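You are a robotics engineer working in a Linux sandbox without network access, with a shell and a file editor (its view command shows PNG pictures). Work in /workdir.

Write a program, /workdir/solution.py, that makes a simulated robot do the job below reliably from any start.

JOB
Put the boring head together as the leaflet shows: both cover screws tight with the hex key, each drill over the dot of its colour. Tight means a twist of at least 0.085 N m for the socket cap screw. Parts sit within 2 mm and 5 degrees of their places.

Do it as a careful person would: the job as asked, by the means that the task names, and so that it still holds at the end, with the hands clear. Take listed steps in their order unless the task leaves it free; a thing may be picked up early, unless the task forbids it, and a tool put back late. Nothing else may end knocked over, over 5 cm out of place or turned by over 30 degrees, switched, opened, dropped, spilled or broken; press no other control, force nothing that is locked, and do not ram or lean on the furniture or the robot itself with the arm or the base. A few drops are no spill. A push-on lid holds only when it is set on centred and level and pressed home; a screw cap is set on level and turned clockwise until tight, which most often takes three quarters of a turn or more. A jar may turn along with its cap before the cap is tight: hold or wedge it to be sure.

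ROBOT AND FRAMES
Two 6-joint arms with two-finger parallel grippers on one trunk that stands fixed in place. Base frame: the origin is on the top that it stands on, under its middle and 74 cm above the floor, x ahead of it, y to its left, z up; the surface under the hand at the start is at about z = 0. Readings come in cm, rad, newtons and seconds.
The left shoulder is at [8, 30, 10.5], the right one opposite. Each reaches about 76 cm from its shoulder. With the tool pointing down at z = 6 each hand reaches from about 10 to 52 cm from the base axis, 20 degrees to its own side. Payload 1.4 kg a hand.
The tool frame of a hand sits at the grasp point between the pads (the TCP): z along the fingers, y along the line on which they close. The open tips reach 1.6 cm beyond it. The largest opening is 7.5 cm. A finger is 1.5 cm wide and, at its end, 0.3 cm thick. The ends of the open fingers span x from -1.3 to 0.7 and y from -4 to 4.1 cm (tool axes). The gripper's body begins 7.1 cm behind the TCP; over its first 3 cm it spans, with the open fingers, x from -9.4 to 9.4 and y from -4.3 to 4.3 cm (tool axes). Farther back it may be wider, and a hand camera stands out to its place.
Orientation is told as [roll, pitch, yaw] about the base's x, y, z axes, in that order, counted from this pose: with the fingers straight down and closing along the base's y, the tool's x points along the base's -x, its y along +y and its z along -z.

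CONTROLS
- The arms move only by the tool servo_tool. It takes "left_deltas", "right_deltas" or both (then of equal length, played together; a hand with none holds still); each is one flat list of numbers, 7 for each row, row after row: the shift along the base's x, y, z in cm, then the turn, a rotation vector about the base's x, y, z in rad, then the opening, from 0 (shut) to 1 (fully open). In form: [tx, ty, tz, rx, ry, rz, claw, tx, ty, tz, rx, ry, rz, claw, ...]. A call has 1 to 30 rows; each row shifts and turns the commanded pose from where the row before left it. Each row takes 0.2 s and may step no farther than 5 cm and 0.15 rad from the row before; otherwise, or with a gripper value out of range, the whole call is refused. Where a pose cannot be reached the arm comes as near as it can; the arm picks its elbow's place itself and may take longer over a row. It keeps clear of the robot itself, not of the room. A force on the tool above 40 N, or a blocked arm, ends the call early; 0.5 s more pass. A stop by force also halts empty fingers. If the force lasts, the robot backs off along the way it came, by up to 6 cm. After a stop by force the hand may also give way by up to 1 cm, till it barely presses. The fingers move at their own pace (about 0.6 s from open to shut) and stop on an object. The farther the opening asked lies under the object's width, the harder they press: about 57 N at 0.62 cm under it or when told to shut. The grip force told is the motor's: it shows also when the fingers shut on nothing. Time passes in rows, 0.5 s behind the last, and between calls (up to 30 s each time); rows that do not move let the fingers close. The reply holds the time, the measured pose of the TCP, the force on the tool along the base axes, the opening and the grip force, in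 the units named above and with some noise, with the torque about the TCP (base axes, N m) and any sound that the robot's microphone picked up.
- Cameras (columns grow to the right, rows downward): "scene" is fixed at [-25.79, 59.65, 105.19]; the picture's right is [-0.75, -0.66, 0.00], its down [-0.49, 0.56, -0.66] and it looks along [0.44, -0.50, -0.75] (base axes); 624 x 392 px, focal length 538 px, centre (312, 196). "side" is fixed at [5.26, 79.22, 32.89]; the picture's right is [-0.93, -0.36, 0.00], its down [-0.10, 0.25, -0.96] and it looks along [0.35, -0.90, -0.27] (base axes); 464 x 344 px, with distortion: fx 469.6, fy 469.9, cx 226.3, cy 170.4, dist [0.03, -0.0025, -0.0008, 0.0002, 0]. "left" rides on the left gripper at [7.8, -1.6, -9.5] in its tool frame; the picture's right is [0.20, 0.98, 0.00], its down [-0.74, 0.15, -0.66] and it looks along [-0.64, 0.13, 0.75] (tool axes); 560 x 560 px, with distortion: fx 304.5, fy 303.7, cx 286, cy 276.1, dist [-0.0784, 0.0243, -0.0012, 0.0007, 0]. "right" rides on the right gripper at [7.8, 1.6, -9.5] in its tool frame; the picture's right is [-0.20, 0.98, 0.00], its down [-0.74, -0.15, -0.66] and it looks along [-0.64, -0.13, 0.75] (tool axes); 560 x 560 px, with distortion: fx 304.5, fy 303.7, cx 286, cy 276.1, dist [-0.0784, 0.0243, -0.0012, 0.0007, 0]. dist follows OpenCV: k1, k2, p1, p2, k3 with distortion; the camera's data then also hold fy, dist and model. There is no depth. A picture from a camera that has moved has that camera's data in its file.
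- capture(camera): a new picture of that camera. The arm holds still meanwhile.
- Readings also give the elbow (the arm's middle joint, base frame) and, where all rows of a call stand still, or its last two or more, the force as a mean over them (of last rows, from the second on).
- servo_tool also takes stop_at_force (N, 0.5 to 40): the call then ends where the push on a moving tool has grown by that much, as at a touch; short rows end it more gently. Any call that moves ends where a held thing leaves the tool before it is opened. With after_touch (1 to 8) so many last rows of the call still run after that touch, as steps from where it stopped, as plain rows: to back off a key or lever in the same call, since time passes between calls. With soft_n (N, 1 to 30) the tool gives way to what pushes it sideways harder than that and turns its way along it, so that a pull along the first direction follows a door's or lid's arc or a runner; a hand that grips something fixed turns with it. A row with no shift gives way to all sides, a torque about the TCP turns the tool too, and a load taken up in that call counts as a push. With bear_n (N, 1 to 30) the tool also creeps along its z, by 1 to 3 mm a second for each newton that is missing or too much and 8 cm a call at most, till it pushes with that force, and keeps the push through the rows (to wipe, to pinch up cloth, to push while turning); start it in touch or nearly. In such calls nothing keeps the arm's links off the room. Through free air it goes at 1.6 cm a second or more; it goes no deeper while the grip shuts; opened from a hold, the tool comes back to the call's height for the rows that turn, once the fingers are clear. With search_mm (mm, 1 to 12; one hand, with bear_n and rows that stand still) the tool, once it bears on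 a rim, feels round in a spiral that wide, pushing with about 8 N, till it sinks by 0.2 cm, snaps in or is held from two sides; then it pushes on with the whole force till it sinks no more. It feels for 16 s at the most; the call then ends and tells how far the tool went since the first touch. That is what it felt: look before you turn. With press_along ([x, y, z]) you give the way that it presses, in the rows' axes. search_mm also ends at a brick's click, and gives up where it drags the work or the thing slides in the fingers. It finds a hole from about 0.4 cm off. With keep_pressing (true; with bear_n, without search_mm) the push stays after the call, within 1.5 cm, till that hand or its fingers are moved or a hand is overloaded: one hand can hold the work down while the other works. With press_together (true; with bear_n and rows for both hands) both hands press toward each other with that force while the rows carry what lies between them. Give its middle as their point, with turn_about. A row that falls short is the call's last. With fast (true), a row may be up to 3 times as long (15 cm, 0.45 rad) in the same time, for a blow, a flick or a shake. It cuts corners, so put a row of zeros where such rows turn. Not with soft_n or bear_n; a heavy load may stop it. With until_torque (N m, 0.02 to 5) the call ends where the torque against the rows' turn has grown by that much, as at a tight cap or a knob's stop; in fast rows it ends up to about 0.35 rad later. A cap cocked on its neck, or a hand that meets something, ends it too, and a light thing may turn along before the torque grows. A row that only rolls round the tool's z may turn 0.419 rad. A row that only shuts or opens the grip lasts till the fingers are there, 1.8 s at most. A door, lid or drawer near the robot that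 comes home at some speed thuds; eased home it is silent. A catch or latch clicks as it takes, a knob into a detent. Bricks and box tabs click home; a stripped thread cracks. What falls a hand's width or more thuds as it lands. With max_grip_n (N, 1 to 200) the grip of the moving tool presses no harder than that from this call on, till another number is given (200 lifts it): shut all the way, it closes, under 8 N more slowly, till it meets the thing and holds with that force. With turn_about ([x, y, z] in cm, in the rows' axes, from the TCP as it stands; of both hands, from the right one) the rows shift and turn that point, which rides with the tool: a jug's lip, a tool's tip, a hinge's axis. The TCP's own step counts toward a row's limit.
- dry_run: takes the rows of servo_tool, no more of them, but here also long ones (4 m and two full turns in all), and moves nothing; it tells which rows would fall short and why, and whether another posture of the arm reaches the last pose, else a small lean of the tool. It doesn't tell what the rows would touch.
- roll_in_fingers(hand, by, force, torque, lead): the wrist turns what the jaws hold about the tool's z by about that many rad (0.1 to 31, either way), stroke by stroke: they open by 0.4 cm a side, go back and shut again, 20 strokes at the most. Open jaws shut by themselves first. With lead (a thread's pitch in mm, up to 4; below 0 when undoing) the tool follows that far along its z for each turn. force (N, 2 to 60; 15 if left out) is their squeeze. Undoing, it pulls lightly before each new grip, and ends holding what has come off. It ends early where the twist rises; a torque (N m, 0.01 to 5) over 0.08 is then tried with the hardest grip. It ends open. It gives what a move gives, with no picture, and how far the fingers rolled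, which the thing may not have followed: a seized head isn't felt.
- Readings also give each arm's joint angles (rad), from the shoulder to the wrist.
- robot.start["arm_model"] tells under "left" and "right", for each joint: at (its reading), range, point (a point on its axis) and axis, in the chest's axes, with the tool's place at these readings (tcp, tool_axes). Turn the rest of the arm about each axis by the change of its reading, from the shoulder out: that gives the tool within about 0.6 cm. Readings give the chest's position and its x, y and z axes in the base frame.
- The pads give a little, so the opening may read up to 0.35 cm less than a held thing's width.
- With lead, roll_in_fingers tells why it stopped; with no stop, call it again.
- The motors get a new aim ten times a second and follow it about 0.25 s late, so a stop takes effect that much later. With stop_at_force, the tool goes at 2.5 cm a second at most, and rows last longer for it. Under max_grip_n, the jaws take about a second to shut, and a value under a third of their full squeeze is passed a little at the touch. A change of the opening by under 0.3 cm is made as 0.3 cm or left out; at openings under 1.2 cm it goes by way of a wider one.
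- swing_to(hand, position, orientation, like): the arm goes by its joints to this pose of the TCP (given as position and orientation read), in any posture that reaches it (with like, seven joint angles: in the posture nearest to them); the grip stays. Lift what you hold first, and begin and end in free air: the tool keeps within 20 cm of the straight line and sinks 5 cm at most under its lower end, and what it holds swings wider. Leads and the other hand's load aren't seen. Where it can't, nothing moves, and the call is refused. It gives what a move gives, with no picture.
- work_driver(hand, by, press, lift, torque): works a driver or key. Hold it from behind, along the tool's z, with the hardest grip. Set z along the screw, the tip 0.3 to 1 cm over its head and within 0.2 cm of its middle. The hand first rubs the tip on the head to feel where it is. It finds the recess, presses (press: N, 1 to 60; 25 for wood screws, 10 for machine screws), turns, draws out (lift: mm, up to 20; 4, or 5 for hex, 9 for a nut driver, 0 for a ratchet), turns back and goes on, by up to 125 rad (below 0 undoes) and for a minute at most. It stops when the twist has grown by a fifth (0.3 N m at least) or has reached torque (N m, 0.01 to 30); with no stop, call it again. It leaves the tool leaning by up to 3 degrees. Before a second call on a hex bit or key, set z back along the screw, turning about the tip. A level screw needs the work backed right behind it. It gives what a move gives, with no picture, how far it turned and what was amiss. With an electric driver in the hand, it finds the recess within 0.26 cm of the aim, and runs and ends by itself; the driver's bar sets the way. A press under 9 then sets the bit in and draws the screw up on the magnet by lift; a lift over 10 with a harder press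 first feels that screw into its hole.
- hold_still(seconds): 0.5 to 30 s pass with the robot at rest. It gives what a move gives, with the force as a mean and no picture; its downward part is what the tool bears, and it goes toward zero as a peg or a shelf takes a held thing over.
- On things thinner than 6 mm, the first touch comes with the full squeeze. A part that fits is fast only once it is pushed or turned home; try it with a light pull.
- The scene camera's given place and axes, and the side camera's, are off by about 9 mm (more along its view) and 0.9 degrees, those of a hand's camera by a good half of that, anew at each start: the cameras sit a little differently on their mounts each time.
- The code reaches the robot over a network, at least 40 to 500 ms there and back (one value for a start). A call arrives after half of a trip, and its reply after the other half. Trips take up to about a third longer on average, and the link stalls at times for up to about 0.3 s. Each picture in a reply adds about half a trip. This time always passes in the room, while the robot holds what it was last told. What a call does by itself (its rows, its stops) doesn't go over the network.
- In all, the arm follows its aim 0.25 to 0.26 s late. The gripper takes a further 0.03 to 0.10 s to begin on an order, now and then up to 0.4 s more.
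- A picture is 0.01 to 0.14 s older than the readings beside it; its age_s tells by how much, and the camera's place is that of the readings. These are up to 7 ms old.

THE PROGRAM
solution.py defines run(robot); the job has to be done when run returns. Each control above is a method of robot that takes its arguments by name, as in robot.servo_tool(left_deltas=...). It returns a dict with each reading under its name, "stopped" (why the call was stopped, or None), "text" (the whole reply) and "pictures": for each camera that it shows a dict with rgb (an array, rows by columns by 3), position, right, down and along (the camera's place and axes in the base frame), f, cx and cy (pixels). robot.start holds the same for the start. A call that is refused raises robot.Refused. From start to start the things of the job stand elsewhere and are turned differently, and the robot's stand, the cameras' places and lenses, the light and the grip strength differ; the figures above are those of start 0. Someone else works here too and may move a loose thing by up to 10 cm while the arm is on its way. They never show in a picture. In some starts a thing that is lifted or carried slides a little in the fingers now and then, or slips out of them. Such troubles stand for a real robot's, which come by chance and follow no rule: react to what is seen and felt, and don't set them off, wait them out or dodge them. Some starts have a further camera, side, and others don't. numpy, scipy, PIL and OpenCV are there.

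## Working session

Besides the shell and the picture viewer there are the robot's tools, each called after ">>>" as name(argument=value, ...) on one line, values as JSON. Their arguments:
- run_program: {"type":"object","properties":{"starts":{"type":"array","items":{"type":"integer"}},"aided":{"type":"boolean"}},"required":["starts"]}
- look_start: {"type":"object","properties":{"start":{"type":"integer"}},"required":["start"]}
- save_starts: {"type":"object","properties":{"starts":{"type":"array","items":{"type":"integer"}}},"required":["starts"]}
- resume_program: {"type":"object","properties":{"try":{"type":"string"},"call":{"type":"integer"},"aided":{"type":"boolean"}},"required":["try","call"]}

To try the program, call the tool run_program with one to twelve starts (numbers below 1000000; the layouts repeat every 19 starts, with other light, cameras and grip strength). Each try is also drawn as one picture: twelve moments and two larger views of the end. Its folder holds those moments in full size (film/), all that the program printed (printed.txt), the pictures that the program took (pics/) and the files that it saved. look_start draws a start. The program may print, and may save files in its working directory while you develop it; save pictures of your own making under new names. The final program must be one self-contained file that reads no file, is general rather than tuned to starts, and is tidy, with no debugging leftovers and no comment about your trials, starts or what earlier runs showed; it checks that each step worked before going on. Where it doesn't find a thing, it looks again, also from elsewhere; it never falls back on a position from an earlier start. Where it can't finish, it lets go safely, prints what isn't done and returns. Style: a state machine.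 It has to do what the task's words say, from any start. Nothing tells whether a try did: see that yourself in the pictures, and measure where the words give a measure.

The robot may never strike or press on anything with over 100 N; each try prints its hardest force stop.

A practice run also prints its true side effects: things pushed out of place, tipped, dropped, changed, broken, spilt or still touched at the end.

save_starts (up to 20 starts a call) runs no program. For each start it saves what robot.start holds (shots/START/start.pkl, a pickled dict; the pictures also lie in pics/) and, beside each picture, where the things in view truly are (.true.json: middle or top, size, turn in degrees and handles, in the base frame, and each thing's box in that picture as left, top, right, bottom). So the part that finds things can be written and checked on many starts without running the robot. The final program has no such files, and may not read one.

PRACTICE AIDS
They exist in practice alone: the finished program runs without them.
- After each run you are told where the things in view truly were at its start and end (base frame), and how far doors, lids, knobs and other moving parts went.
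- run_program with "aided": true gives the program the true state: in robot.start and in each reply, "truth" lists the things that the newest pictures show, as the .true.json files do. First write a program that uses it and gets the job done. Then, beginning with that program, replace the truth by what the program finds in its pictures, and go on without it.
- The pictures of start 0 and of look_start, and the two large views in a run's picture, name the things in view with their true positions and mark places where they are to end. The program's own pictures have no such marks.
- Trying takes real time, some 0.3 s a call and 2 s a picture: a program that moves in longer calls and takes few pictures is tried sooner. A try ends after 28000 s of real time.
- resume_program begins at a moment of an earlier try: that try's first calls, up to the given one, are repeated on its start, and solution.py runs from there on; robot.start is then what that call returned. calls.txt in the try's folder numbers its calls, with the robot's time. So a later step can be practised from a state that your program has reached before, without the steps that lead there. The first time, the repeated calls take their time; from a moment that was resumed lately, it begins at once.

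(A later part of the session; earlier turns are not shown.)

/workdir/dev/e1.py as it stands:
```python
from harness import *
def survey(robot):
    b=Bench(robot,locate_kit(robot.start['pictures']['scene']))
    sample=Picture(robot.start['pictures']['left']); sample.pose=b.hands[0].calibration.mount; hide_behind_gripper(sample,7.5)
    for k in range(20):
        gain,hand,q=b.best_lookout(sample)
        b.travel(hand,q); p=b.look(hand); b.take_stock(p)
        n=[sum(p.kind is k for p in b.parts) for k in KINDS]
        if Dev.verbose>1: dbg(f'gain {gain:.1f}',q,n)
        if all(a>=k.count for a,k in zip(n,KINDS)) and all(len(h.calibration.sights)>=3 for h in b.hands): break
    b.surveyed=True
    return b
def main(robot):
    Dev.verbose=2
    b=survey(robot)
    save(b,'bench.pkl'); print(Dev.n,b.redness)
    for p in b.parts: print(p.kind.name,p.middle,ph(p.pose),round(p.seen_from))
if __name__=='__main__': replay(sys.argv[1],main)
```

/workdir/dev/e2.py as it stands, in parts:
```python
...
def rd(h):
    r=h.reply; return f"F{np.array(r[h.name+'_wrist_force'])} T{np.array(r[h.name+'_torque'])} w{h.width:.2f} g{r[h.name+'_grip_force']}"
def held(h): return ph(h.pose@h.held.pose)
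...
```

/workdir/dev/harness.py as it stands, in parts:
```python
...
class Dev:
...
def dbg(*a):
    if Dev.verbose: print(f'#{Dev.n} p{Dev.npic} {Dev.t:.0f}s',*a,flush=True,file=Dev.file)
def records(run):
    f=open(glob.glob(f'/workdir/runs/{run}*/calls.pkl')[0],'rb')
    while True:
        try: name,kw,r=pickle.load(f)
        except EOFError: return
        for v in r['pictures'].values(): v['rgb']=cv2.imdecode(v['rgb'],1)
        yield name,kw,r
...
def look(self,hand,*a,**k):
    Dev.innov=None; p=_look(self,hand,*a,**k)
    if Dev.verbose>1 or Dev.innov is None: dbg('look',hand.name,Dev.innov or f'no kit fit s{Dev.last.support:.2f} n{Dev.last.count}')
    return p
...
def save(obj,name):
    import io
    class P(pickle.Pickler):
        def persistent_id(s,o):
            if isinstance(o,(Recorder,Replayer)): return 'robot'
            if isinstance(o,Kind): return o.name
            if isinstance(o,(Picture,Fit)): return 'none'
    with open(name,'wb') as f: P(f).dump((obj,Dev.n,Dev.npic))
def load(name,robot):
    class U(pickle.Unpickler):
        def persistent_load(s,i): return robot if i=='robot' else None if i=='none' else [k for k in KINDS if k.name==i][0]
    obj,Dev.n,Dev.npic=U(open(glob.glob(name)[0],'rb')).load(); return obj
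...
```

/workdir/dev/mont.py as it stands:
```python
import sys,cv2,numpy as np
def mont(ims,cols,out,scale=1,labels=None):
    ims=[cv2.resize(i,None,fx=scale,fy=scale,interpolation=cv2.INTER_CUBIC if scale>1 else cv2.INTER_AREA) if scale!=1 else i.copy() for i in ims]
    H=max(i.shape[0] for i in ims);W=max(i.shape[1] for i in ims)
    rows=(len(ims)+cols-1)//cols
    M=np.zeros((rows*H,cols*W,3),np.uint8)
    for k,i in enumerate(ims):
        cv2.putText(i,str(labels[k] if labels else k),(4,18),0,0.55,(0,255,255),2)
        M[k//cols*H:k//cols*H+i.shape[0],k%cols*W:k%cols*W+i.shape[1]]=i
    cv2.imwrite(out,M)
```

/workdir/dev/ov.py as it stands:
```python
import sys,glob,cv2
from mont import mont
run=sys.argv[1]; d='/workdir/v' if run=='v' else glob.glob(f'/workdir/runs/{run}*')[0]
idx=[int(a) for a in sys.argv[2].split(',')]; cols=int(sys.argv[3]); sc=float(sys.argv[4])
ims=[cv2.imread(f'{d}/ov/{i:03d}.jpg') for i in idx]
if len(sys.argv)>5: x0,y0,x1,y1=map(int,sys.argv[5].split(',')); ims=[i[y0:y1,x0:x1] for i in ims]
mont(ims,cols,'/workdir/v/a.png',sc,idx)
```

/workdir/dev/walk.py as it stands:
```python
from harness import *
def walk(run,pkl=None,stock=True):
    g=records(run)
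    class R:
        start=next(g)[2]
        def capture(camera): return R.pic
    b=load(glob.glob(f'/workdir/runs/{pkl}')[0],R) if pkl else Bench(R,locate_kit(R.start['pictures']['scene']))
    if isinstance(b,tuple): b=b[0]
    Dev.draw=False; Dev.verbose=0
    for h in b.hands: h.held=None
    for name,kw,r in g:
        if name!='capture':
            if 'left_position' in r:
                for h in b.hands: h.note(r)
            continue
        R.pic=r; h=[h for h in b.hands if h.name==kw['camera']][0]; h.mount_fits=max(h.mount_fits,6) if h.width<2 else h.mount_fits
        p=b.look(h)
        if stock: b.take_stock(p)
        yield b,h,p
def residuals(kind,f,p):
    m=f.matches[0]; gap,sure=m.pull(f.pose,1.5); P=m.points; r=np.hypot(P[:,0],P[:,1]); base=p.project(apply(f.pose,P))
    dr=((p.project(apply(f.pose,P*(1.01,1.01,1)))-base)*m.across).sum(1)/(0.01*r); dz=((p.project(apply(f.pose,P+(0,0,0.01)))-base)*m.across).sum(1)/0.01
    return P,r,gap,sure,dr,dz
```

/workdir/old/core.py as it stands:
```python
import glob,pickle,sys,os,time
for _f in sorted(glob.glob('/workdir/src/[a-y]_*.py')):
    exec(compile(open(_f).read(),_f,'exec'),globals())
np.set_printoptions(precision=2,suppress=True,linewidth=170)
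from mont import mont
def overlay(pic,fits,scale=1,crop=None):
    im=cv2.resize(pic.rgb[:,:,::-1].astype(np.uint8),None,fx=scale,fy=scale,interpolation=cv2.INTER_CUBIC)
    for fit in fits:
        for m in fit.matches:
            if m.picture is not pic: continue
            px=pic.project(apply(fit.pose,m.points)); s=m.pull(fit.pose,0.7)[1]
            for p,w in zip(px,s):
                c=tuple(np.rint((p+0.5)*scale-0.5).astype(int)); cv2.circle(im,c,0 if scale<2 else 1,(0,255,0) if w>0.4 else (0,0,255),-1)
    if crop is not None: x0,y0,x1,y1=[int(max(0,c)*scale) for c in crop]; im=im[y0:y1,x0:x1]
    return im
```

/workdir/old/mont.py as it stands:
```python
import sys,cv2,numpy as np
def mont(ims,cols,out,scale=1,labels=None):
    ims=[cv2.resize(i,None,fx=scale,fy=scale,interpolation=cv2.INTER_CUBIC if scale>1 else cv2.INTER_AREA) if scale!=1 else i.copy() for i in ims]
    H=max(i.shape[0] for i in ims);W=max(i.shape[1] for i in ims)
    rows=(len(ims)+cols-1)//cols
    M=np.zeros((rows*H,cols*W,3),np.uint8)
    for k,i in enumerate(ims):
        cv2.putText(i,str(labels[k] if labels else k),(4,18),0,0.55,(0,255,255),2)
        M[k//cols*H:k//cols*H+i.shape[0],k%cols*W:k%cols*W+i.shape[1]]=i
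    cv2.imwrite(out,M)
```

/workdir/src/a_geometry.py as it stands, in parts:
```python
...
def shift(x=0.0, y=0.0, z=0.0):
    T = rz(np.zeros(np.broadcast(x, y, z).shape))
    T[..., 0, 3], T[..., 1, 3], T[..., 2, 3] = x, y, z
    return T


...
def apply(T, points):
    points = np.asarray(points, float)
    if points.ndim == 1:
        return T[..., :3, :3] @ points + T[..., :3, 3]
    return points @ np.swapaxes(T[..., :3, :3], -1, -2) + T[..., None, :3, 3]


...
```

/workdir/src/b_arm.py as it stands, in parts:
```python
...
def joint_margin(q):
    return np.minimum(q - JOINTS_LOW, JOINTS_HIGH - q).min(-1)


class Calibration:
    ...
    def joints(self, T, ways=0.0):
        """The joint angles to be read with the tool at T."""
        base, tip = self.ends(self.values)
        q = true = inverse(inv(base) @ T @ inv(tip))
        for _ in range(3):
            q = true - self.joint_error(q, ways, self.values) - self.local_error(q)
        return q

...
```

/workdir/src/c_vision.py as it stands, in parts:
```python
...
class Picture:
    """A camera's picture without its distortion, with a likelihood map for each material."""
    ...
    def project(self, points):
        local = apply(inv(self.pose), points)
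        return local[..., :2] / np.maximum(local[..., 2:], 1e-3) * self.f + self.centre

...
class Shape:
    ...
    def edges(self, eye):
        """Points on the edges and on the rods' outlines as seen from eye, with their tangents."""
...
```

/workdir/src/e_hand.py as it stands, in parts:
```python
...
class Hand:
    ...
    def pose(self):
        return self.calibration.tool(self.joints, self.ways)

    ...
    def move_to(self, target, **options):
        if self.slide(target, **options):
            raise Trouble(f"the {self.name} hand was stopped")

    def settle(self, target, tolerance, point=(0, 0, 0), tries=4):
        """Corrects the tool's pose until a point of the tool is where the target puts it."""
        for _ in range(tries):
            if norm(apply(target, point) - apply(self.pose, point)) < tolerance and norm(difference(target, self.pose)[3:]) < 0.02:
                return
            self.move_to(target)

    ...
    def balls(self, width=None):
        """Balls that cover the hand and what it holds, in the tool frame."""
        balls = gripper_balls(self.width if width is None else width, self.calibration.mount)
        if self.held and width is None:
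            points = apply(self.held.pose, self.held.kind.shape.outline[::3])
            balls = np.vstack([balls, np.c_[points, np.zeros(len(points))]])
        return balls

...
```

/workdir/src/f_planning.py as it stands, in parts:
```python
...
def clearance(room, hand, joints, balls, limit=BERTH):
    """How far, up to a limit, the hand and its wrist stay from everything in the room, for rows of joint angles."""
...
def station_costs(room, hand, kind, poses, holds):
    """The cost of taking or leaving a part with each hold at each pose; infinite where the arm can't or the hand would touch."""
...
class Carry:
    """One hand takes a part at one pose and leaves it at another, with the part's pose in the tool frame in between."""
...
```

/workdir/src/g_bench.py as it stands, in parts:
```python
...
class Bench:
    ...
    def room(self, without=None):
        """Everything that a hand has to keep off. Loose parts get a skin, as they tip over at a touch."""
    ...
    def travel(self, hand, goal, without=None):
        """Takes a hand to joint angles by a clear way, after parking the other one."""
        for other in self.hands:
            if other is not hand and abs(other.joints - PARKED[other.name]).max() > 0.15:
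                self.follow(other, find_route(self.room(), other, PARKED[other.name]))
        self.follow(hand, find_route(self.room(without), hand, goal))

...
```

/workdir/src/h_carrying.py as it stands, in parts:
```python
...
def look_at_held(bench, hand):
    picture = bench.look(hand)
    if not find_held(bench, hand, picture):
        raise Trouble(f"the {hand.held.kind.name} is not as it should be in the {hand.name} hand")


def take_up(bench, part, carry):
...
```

View /workdir/v/a.png

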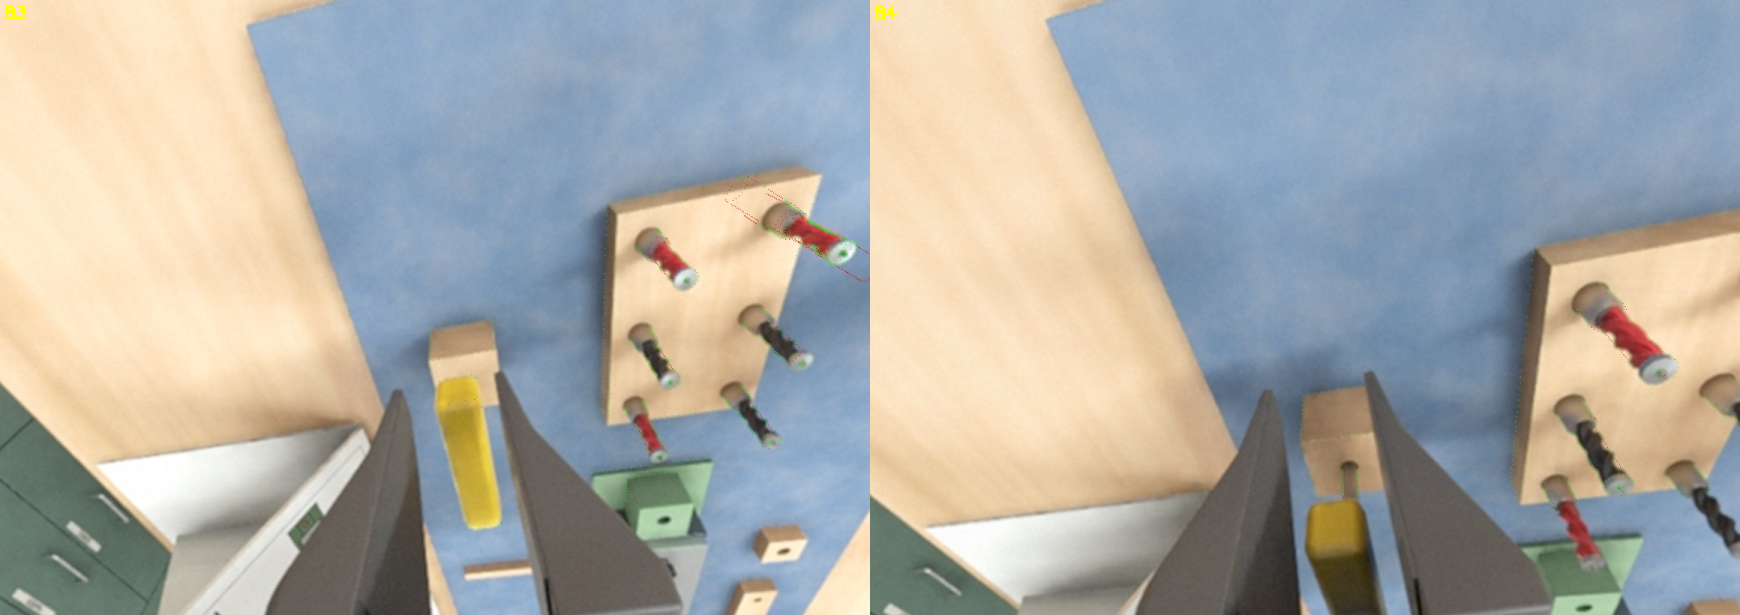

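View /workdir/runs/018_start3/film.png

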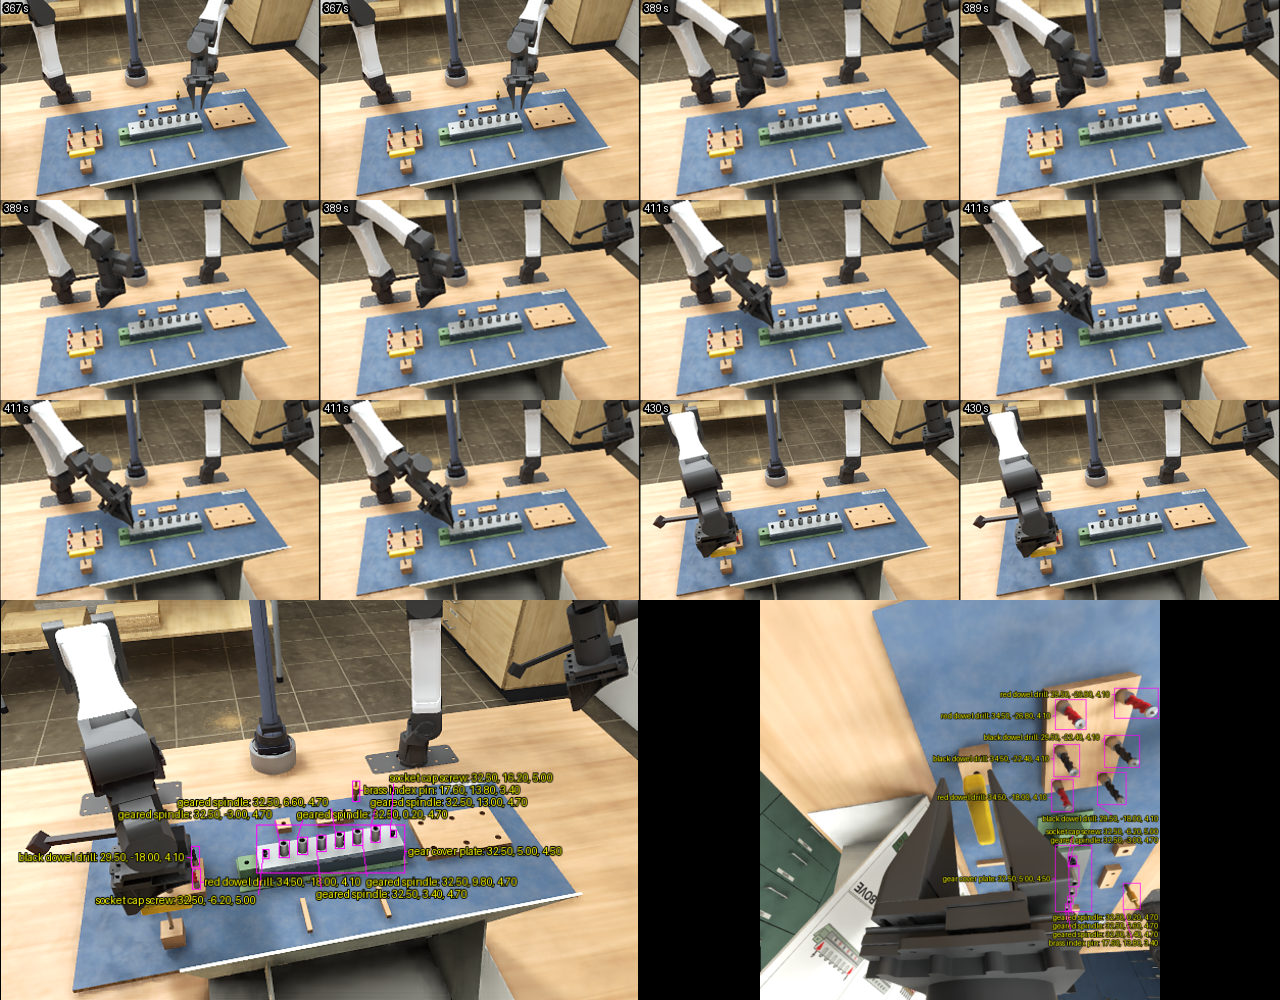

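```bash
cd /workdir/dev && cat > rep.py <<'E'
from harness import *
a,b=int(sys.argv[2]),int(sys.argv[3])
for i,(name,kw,r) in enumerate(records(sys.argv[1])):
    if a<=i<=b:
        h='left' if any('left' in str(k)+str(v)[:6] for k,v in kw.items()) else 'right'
        d=np.array(kw.get(h+'_deltas',[0]*7)).reshape(-1,7)
        print(i,name,h,len(d),d[:,:6].sum(0),round(d[-1,6],2),{k:v for k,v in kw.items() if 'deltas' not in k},r.get('time_s'),r.get(h+'_position'),'w',r.get(h+'_gripper_width'),'g',r.get(h+'_grip_force'),'F',r.get(h+'_wrist_force'),r.get(h+'_torque'),r.get('stopped') or '')
E
python rep.py 018 1 14
```

```text
1 servo_tool right 1 [0. 0. 0. 0. 0. 0.] 0.37 {} 417.5 [31.07, -5.77, 11.74] w 2.84 g 0.0 F [2.7, 2.0, 0.1] [0.02, -0.04, 0.0] 
2 servo_tool right 13 [ 12.11 -18.44   2.95  -1.07   0.42   0.46] 0.37 {} 420.9 [43.26, -24.14, 14.65] w 2.84 g 0.1 F [-4.8, -1.9, -2.6] [0.04, -0.02, -0.08] 
3 servo_tool right 2 [ 0.2  -1.86 -2.18 -0.04  0.08  0.07] 0.37 {} 421.9 [43.29, -25.98, 12.55] w 2.84 g 0.0 F [0.6, 0.6, 2.5] [0.01, 0.04, -0.04] 
4 capture right 1 [0 0 0 0 0 0] 0 {'camera': 'right'} None None w None g None F None None 
5 servo_tool right 1 [ 0.04  0.21 -0.09  0.01 -0.02 -0.02] 0.37 {} 423.4 [43.37, -25.98, 12.24] w 2.84 g 0.1 F [6.4, 1.8, 1.5] [-0.05, 0.01, 0.06] 
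6 servo_tool right 1 [ 0.03  0.08  0.08  0.   -0.01 -0.  ] 0.37 {} 424.3 [43.43, -25.93, 12.34] w 2.84 g 0.2 F [6.7, 1.8, 0.3] [-0.07, 0.07, 0.04] 
7 servo_tool right 3 [-0.03  0.08 -5.86  0.   -0.   -0.  ] 0.37 {} 425.5 [43.48, -25.82, 6.68] w 2.84 g 0.1 F [-1.2, -0.3, 2.7] [-0.02, 0.06, 0.04] 
8 capture right 1 [0 0 0 0 0 0] 0 {'camera': 'right'} None None w None g None F None None 
9 servo_tool right 1 [-0.13  0.14 -0.4  -0.    0.02  0.  ] 0.37 {} 426.9 [43.36, -25.68, 6.23] w 2.84 g 0.0 F [0.1, 0.0, -0.6] [0.01, 0.03, -0.01] 
10 servo_tool right 1 [0. 0. 0. 0. 0. 0.] 0.0 {} 427.9 [43.28, -25.57, 6.15] w 1.18 g 51.1 F [1.3, 0.0, 0.7] [0.06, 0.03, 0.03] 
11 servo_tool right 1 [0. 0. 0. 0. 0. 0.] 0.37 {} 429.0 [43.28, -25.58, 6.14] w 2.78 g 0.2 F [1.3, -0.6, -0.8] [-0.01, 0.0, 0.01] 
12 servo_tool right 4 [-0.   -0.01  6.22 -0.    0.    0.  ] 0.37 {} 430.4 [43.29, -25.67, 12.3] w 2.78 g 0.0 F [-0.7, -0.6, -3.2] [0.01, -0.08, -0.01] 
```

```bash
cd /workdir && cat > dev/e3.py <<'E'
from e2 import *
def main(robot):
    Dev.verbose=2
    b=load('/workdir/runs/017_start3/s313.pkl',robot); h=b.hands[1]
    for p in b.parts:
        if p.kind is SCREW and p.seated: p.pose=shift(0,p.pose[1,3],4.0)
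    KEY.lift=6.2; KEY.width=1.3
    key=[p for p in b.parts if p.kind is KEY][0]
    holds=shift(-4.4,0,-3.0)@DOWN@KEY.grips
    costs=station_costs(b.room(key),h,KEY,key.pose[None],holds); dbg(costs,ph(key.pose))
    c=Carry(h,holds[costs.argmin()],key.pose,None,0)
    take_up(b,key,c); dbg('taken',rd(h)); look_at_held(b,h)
    dbg(h.held.pose)
    T=shift(0,-11.2,5.97)
    for a in np.arange(0,6.3,0.5):
        q=h.calibration.joints(shift(z=2)@T@rz(a)@inv(h.held.pose)); dbg(a,q,joint_margin(q),clearance(b.room(),h,q[None],h.balls()))
    a=min(np.arange(0,6.3,0.05),key=lambda a:abs(h.calibration.joints(T@rz(a)@inv(h.held.pose))[5]-1.6))
    T=T@rz(a)
    b.travel(h,h.calibration.joints(shift(z=2)@T@inv(h.held.pose))); look_at_held(b,h)
    h.settle(shift(z=0.4)@T@inv(h.held.pose),0.1); look_at_held(b,h)
    save(b,f'k{Dev.n}.pkl')
E
```

```text
(no output)
```

>>> resume_program(try="017_start3", call=313)

```text
start 3: the program ran to its end; ended at 435 s after 18 calls; force stops 0; side effects: head key is still touched; picture: runs/019_start3/film.png
truly, at the start (base frame, cm): geared spindle middle [40.6, 22.2, 3.5], turned -77.0 degrees; red dowel drill middle [34.5, -18.0, 4.1], turned -90.0 degrees; geared spindle middle [44.8, 36.0, 3.5], turned -28.0 degrees; black dowel drill middle [34.5, -22.4, 4.1], turned -90.0 degrees; geared spindle middle [39.9, 29.7, 3.5], turned -78.0 degrees; red dowel drill middle [29.5, -26.8, 4.1], turned -90.0 degrees; geared spindle middle [21.6, 14.2, 3.5], turned 78.0 degrees; black dowel drill middle [29.5, -18.0, 4.1], turned -90.0 degrees; geared spindle middle [18.2, 21.3, 3.5], turned 65.0 degrees; red dowel drill middle [34.5, -26.8, 4.1], turned -90.0 degrees; geared spindle middle [16.6,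 32.3, 3.5], turned 171.0 degrees; black dowel drill middle [29.5, -22.4, 4.1], turned -90.0 degrees; gear cover plate middle [43.3, 5.0, 2.2], turned -89.0 degrees; brass index pin middle [17.6, 13.8, 3.4], turned 12.0 degrees; socket cap screw middle [18.6, 1.0, 1.3], turned -141.0 degrees; socket cap screw middle [19.7, 3.8, 1.3], turned 54.0 degrees
truly, at the end (base frame, cm): geared spindle middle [32.5, 0.2, 4.7], turned -134.0 degrees; red dowel drill middle [34.5, -18.0, 4.1], turned -90.0 degrees; geared spindle middle [32.5, 13.0, 4.7], turned -107.0 degrees; black dowel drill middle [34.5, -22.4, 4.1], turned -90.0 degrees; geared spindle middle [32.5, 6.6, 4.7], turned -156.0 degrees; red dowel drill middle [29.5, -26.8, 4.1], turned -90.0 degrees; geared spindle middle [32.5, -3.0, 4.7], turned 52.0 degrees; black dowel drill middle [29.5, -18.0, 4.1], turned -90.0 degrees; geared spindle middle [32.5, 3.4, 4.7], turned -8.0 degrees; red dowel drill middle [34.5, -26.8, 4.1], turned -90.0 degrees; geared spindle middle [32.5, 9.8, 4.7], turned -150.0 degrees; black dowel drill middle [29.5, -22.4, 4.1], turned -90.0 degrees; gear cover plate middle [32.5, 5.0, 4.5], turned -90.0 degrees; brass index pin middle [17.6, 13.8, 3.4], turned 12.0 degrees; socket cap screw middle [32.5, -6.2, 5.0], turned -116.0 degrees; socket cap screw middle [32.5, 16.2, 5.0], turned -177.0 degrees
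real 30s cpu 2s calls 331 pics 87
```

```bash
cd /workdir && cat runs/019_start3/log.txt | cut -c1-220; cd dev; python ov.py 019 85,86,87 2 0.7
```

```text
#313 p82 0s [[1.8 ]
 [1.74]] [10.66 -27.10 0.98] t0.6 h176
#317 p83 422s look right [-0.03 -0.04 -0.01] [ 0.1 -0.  -0.1] s0.79 n432
#320 p84 425s look right [-0.02 -0.04  0.  ] [-0.1 -0.1 -0.1] s0.80 n262
#323 p84 429s taken F[-0.7 -0.1 -3.5] T[ 0.04 -0.04  0.  ] w1.18 g51.3
#324 p85 429s look right [ 0.03 -0.02  0.02] [ 0.1 -0.2 -0. ] s0.79 n472
#324 p85 429s held True firm s0.75 n2 e0.6 slid s0.77 [-0.   -0.01  0.01] [-0.2  0.  -0. ] [-0.01 -0.   -0.01] [ 0.   0.2 -0. ] [10.47 -27.03 6.86] t1.0 h96
#324 p85 429s [[-0.01 -1.   -0.   -4.42]
 [-1.    0.01 -0.01  0.06]
 [ 0.01  0.   -1.    5.19]
 [ 0.    0.    0.    1.  ]]
#324 p85 429s 0.0 [0.76 0.28 1.47 1.32 0.01 0.86] 0.2142584485711152 [2.]
#324 p85 429s 0.5 [0.76 0.28 1.47 1.32 0.01 1.36] 0.21657501456253203 [2.]
#324 p85 429s 1.0 [0.76 0.28 1.47 1.32 0.01 1.86] 0.19867925436786904 [2.]
#324 p85 429s 1.5 [0.76 0.28 1.47 1.32 0.02 2.36] -0.30271099103429355 [2.]
#324 p85 429s 2.0 [0.76 0.28 1.47 1.32 0.02 2.86] -0.8039548014898306 [2.]
#324 p85 429s 2.5 [ 0.76  0.28  1.47  1.32  0.02 -2.93] -0.8669860360771411 [2.]
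#324 p85 429s 3.0 [ 0.76  0.28  1.47  1.33  0.02 -2.43] -0.36648768634284856 [2.]
#324 p85 429s 3.5 [ 0.76  0.29  1.46  1.33  0.02 -1.93] 0.1335937139270027 [2.]
#324 p85 429s 4.0 [ 0.76  0.29  1.46  1.33  0.02 -1.43] 0.20549296462413325 [2.]
#324 p85 429s 4.5 [ 0.76  0.29  1.46  1.33  0.01 -0.93] 0.20535007198757316 [2.]
#324 p85 429s 5.0 [ 0.76  0.29  1.46  1.33  0.01 -0.43] 0.20676417029949423 [2.]
#324 p85 429s 5.5 [0.76 0.28 1.47 1.33 0.01 0.07] 0.20939024812185925 [2.]
#324 p85 429s 6.0 [0.76 0.28 1.47 1.32 0.01 0.57] 0.21256731672866436 [2.]
#327 p86 432s look right [-0.04  0.04  0.  ] [-0.1  0.1  0.2] s0.75 n829
#327 p86 432s held True firm s0.67 n2 e0.1 slid s0.67 [ 0. -0.  0.] [-0. -0.  0.] [-0. -0. -0.] [ 0.  0. -0.] [-0.00 -11.19 7.99] t0.1 h81
#331 p87 435s look right [-0.02  0.02  0.  ] [ 0.  -0.   0.1] s0.74 n745
#331 p87 435s held True firm s0.67 n2 e0.0 slid s0.67 [ 0. -0.  0.] [-0. -0.  0.] [-0. -0. -0.] [ 0.  0. -0.] [-0.12 -11.23 6.41] t0.1 h22
```

View /workdir/v/a.png

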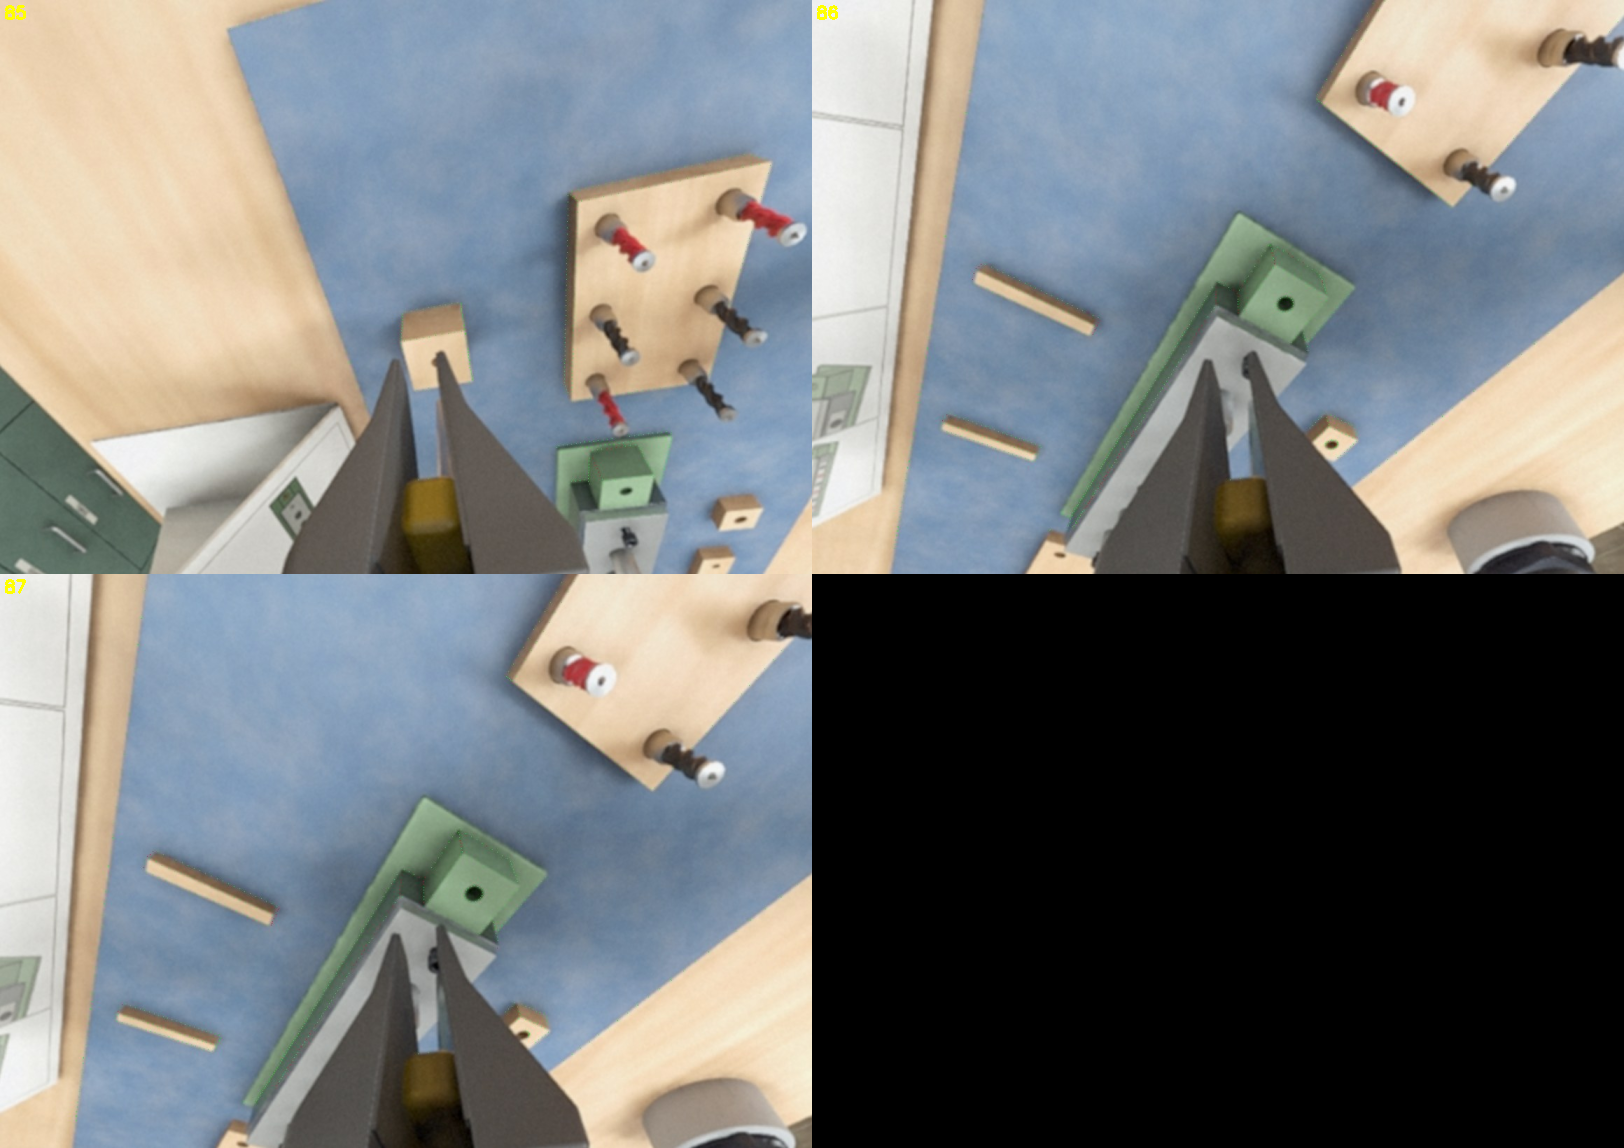

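```bash
cd /workdir && cat > dev/e3.py <<'E'
from e2 import *
def main(robot):
    Dev.verbose=2
    b=load('/workdir/runs/019_start3/k331.pkl',robot); h=b.hands[1]
    T=shift(0,-11.2,0)@rz(math.atan2(*(h.pose@h.held.pose)[1::-1,0]))
    def go(z,a,**o):
        h.move_to(shift(z=z)@T@rz(a)@inv(h.held.pose),touching=True,**o)
    go(6.3,0); go(5.9,0); go(5.6,0); go(5.3,0)
    for a in np.arange(-0.3,-3.2,-0.3): go(5.3,a)
    b.look(h); go(5.0,a); go(6.5,a); b.look(h)
    go(6.5,a+math.pi/2,turn=0.14); go(6.5,a+math.pi,turn=0.14); a+=math.pi
    go(5.9,a); go(5.3,a)
    for k in range(4): a-=0.3; go(5.3,a)
    b.look(h)
E
cd dev; python - <<'E'
import cv2,glob
from mont import mont
fs=sorted(glob.glob('/workdir/runs/019_start3/pics/*right.png'))[-3:]
ims=[cv2.resize(cv2.imread(f)[230:370,250:350],None,fx=5,fy=5,interpolation=cv2.INTER_CUBIC) for f in fs]
ims=[(255*(i/255)**0.7).astype('uint8') for i in ims]
mont(ims,3,'/workdir/v/a.png',1,[0,1,2])
E
```

```text
(no output)
```

View /workdir/v/a.png

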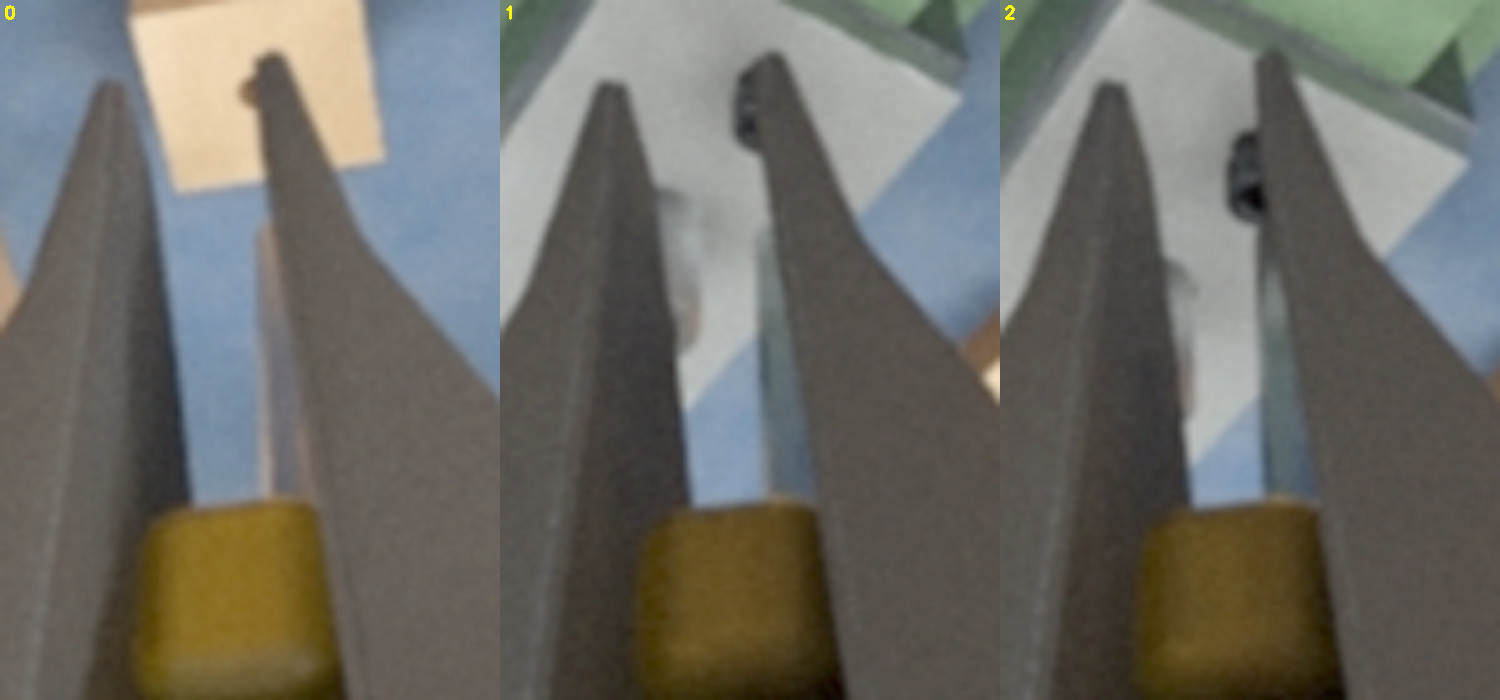

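>>> resume_program(try="019_start3", call=331)

```text
start 3: the program ran to its end; ended at 467 s after 27 calls; force stops 0; side effects: head key is still touched; picture: runs/020_start3/film.png
truly, at the start (base frame, cm): geared spindle middle [40.6, 22.2, 3.5], turned -77.0 degrees; red dowel drill middle [34.5, -18.0, 4.1], turned -90.0 degrees; geared spindle middle [44.8, 36.0, 3.5], turned -28.0 degrees; black dowel drill middle [34.5, -22.4, 4.1], turned -90.0 degrees; geared spindle middle [39.9, 29.7, 3.5], turned -78.0 degrees; red dowel drill middle [29.5, -26.8, 4.1], turned -90.0 degrees; geared spindle middle [21.6, 14.2, 3.5], turned 78.0 degrees; black dowel drill middle [29.5, -18.0, 4.1], turned -90.0 degrees; geared spindle middle [18.2, 21.3, 3.5], turned 65.0 degrees; red dowel drill middle [34.5, -26.8, 4.1], turned -90.0 degrees; geared spindle middle [16.6, 32.3, 3.5], turned 171.0 degrees; black dowel drill middle [29.5, -22.4, 4.1], turned -90.0 degrees; gear cover plate middle [43.3, 5.0, 2.2], turned -89.0 degrees; brass index pin middle [17.6, 13.8, 3.4], turned 12.0 degrees; socket cap screw middle [18.6, 1.0, 1.3], turned -141.0 degrees; socket cap screw middle [19.7, 3.8, 1.3], turned 54.0 degrees
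truly, at the end (base frame, cm): geared spindle middle [32.5, 0.2, 4.7], turned -134.0 degrees; red dowel drill middle [34.5, -18.0, 4.1], turned -90.0 degrees; geared spindle middle [32.5, 13.0, 4.7], turned -107.0 degrees; black dowel drill middle [34.5, -22.4, 4.1], turned -90.0 degrees; geared spindle middle [32.5, 6.6, 4.7], turned -156.0 degrees; red dowel drill middle [29.5, -26.8, 4.1], turned -90.0 degrees; geared spindle middle [32.5, -3.0, 4.7], turned 52.0 degrees; black dowel drill middle [29.5, -18.0, 4.1], turned -90.0 degrees; geared spindle middle [32.5, 3.4, 4.7], turned -8.0 degrees; red dowel drill middle [34.5, -26.8, 4.1], turned -90.0 degrees; geared spindle middle [32.5, 9.8, 4.7], turned -150.0 degrees; black dowel drill middle [29.5, -22.4, 4.1], turned -90.0 degrees; gear cover plate middle [32.5, 5.0, 4.5], turned -90.0 degrees; brass index pin middle [17.6, 13.8, 3.4], turned 12.0 degrees; socket cap screw middle [32.5, -6.2, 5.0], turned 10.0 degrees; socket cap screw middle [32.5, 16.2, 5.0], turned -177.0 degrees
real 87s cpu 1s calls 358 pics 90
```

```bash
cd /workdir && cat runs/020_start3/log.txt | cut -c1-220
```

```text
#332 p87 436s   touch [  0.  -11.2   6.3] [-0.11 -11.20 6.36] t0.1 h-40 F[2.1 3.1 1.9] T[-0.07  0.    0.02] w1.18 g51.2
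#333 p87 437s   touch [  0.  -11.2   5.9] [-0.11 -11.17 6.00] t0.1 h-108 F[1.7 1.6 1.7] T[-0.05  0.02  0.02] w1.18 g50.7
#334 p87 438s   touch [  0.  -11.2   5.6] [-0.15 -11.17 5.78] t0.2 h-121 F[-0.3  1.2  4.8] T[0.   0.19 0.03] w1.18 g51.1
#335 p87 438s   touch [  0.  -11.2   5.3] [-0.16 -11.18 5.74] t0.3 h-126 F[ 2.1  1.6 10.1] T[0.14 0.4  0.05] w1.18 g51.1
#336 p87 440s   touch [  0.  -11.2   5.3] [-0.17 -11.11 5.80] t0.3 h-123 F[2.7 2.7 9.8] T[0.23 0.3  0.06] w1.18 g50.9
#337 p87 441s   touch [  0.  -11.2   5.3] [-0.16 -11.10 5.73] t0.5 h-134 F[-3.  -4.5  5.2] T[0.31 0.15 0.08] w1.18 g50.7
#338 p87 442s   touch [  0.  -11.2   5.3] [-0.12 -11.06 5.79] t0.5 h-117 F[0.3 0.2 6.8] T[0.31 0.06 0.05] w1.18 g51.0
#339 p87 444s   touch [ -0.  -11.2   5.3] [-0.06 -11.12 5.77] t0.5 h-151 F[1.4 2.4 7.6] T[ 0.28 -0.04  0.04] w1.18 g50.7
#340 p87 445s   touch [  0.  -11.2   5.3] [-0.06 -11.08 5.77] t0.6 h-163 F[-1.  -1.4  6.2] T[ 0.2  -0.1   0.05] w1.18 g51.1
#341 p87 446s   touch [ -0.  -11.2   5.3] [-0.08 -11.03 5.77] t0.4 h171 F[-1.3 -1.8  6.5] T[ 0.13 -0.2   0.06] w1.18 g51.4
#342 p87 447s   touch [ -0.  -11.2   5.3] [-0.03 -11.07 5.78] t0.4 h159 F[1.9 1.7 6.9] T[-0.02 -0.21  0.06] w1.18 g50.8
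#343 p87 449s   touch [ -0.  -11.2   5.3] [-0.01 -11.10 5.76] t0.5 h158 F[ 2.   2.3 10.1] T[-0.13 -0.34  0.07] w1.18 g50.9
#344 p87 450s   touch [  0.  -11.2   5.3] [0.09 -11.16 5.78] t0.5 h169 F[-1.6 -1.   2.8] T[-0.13 -0.26  0.03] w1.18 g50.7
#345 p87 451s   touch [ -0.  -11.2   5.3] [-0.01 -11.10 5.77] t0.5 h137 F[2.8 2.8 8.8] T[-0.24 -0.19  0.06] w1.18 g51.2
#346 p88 451s look right [ 0.08 -0.05  0.06] [ 0.  -0.2 -0.2] s0.79 n908
#347 p88 452s   touch [ -0.  -11.2   5. ] [0.06 -11.16 5.72] t0.7 h174 F[ 2.2  2.  14. ] T[-0.58 -0.46 -0.04] w1.18 g50.3
#348 p88 453s   touch [ -0.  -11.2   6.5] [-0.02 -11.20 6.78] t0.5 h138 F[-4.7 -4.1 -2.8] T[ 0.06 -0.01  0.01] w1.18 g51.2
#349 p89 453s look right [ 0.03 -0.01 -0.04] [-0.  -0.1  0.1] s0.79 n873
#350 p89 457s   touch [ -0.  -11.2   6.5] [-0.09 -11.05 6.66] t0.4 h88 F[5.7 4.  1.4] T[-0.01  0.06 -0.07] w1.18 g51.1
#351 p89 460s   touch [  0.  -11.2   6.5] [-0.16 -11.10 6.55] t0.3 h51 F[4.2 5.  0.3] T[-0.02 -0.02 -0.04] w1.18 g51.5
#352 p89 461s   touch [  0.  -11.2   5.9] [-0.10 -11.09 6.22] t0.2 h46 F[1.4 1.8 0.7] T[-0.03 -0.04 -0.02] w1.18 g51.1
#353 p89 461s   touch [  0.  -11.2   5.3] [-0.07 -11.07 5.78] t0.1 h42 F[2.3 4.  6.4] T[ 0.02  0.26 -0.02] w1.18 g50.8
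#354 p89 463s   touch [  0.  -11.2   5.3] [-0.05 -11.03 5.73] t0.5 h-133 F[2.1 1.7 8.6] T[0.21 0.29 0.07] w1.18 g50.7
#355 p89 464s   touch [  0.  -11.2   5.3] [-0.03 -10.98 5.76] t1.0 h-141 F[2.5 3.1 6.6] T[0.22 0.18 0.07] w1.18 g50.3
#356 p89 465s   touch [  0.  -11.2   5.3] [0.00 -10.98 5.77] t0.9 h-145 F[-4.5 -4.   1.6] T[0.17 0.   0.1 ] w1.18 g51.3
#357 p89 466s   touch [ -0.  -11.2   5.3] [0.03 -10.99 5.78] t0.8 h-163 F[-3.1 -3.1  2.9] T[ 0.17 -0.03  0.05] w1.18 g51.1
#358 p90 466s look right [ 0.07 -0.05  0.04] [ 0.  -0.1 -0.2] s0.74 n709
```

```bash
cd /workdir/dev; python - <<'E'
import cv2,glob
from mont import mont
fs=sorted(glob.glob('/workdir/runs/020_start3/pics/*right.png'))[-3:]
ims=[cv2.resize(cv2.imread(f)[245:305,280:330],None,fx=9,fy=9,interpolation=cv2.INTER_CUBIC) for f in fs]
ims=[(255*(i/255)**0.6).astype('uint8') for i in ims]
f=sorted(glob.glob('/workdir/runs/020_start3/film/*'))[-1]; im=cv2.imread(f); print(im.shape)
cv2.imwrite('/workdir/v/b.png',cv2.resize(im[130:270,180:380],None,fx=5,fy=5,interpolation=cv2.INTER_CUBIC))
mont(ims,3,'/workdir/v/a.png',1,[0,1,2])
E
```

```text
(400, 640, 3)
```

View /workdir/v/a.png

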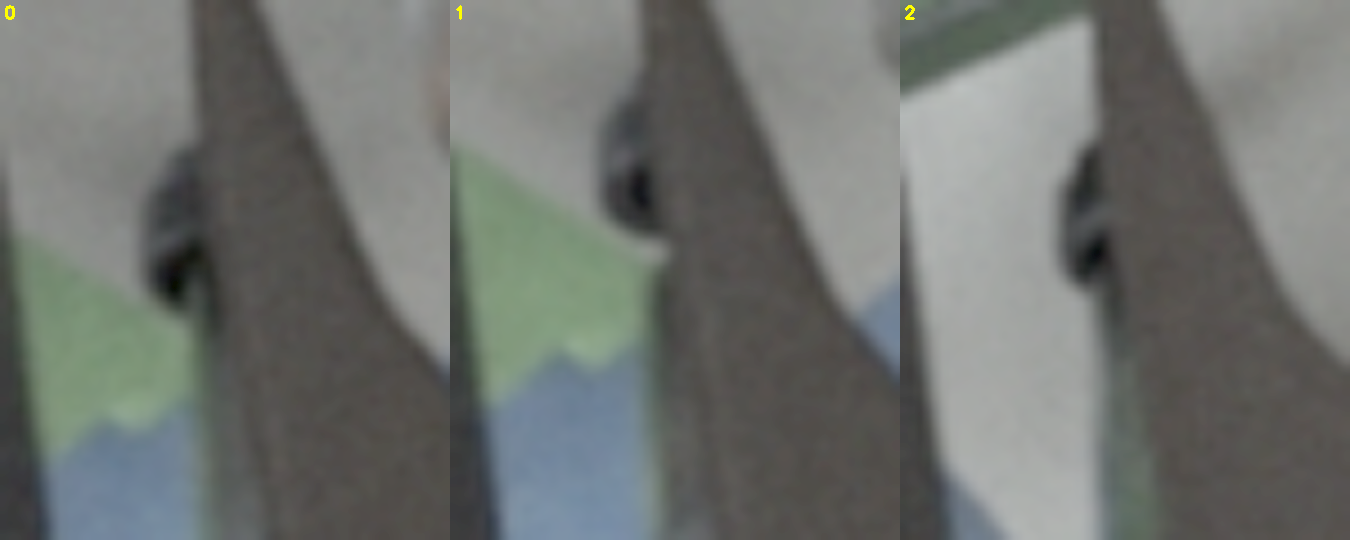

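View /workdir/v/b.png

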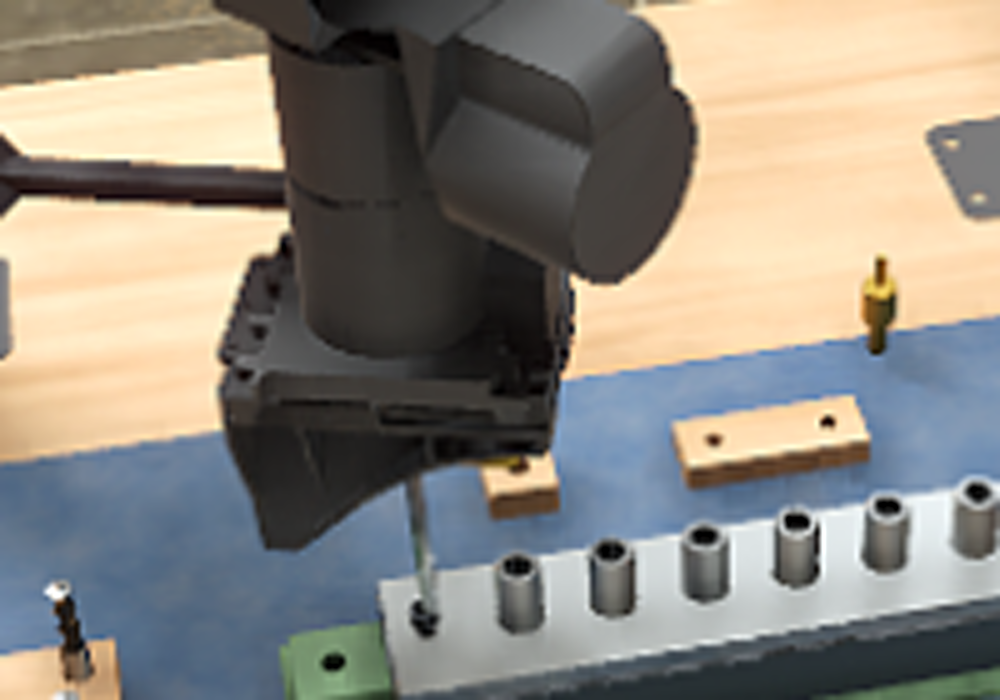

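```bash
cd /workdir/dev; cat > t3.py <<'E'
from walk import *
b=load('/workdir/runs/019_start3/k331.pkl',None); h=b.hands[1]; hold=h.held.pose; mount=h.calibration.mount
ims=[]
for run,ks in (('019',(2,3)),('020',(1,))):
    pics=[r['pictures']['right'] for n,k,r in records(run) if n=='capture']
    for k in ks:
        p=Picture(pics[k]); p.pose=mount
        x0,y0=275,290; s=7
        im=cv2.resize((255*(p.rgb[y0:y0+125,x0:x0+85,::-1]/255)**0.65).astype('uint8'),None,fx=s,fy=s,interpolation=cv2.INTER_CUBIC)
        pts,_=KEY.shape.edges(apply(inv(hold),p.eye))
        for q in p.project(apply(hold,pts)): cv2.circle(im,tuple(np.rint((q-(x0,y0)+0.5)*s).astype(int)),1,(0,0,255),-1)
        ims.append(im)
mont(ims,3,'/workdir/v/a.png',1,[0,1,2]); print(mount,hold)
E
python t3.py
```

```text
[[-0.21 -0.74 -0.64  8.39]
 [ 0.98 -0.16 -0.14  1.58]
 [-0.   -0.65  0.76 -9.89]
 [ 0.    0.    0.    1.  ]] [[-0.01 -1.   -0.   -4.42]
 [-1.    0.01 -0.01  0.06]
 [ 0.01  0.   -1.    5.19]
 [ 0.    0.    0.    1.  ]]
```

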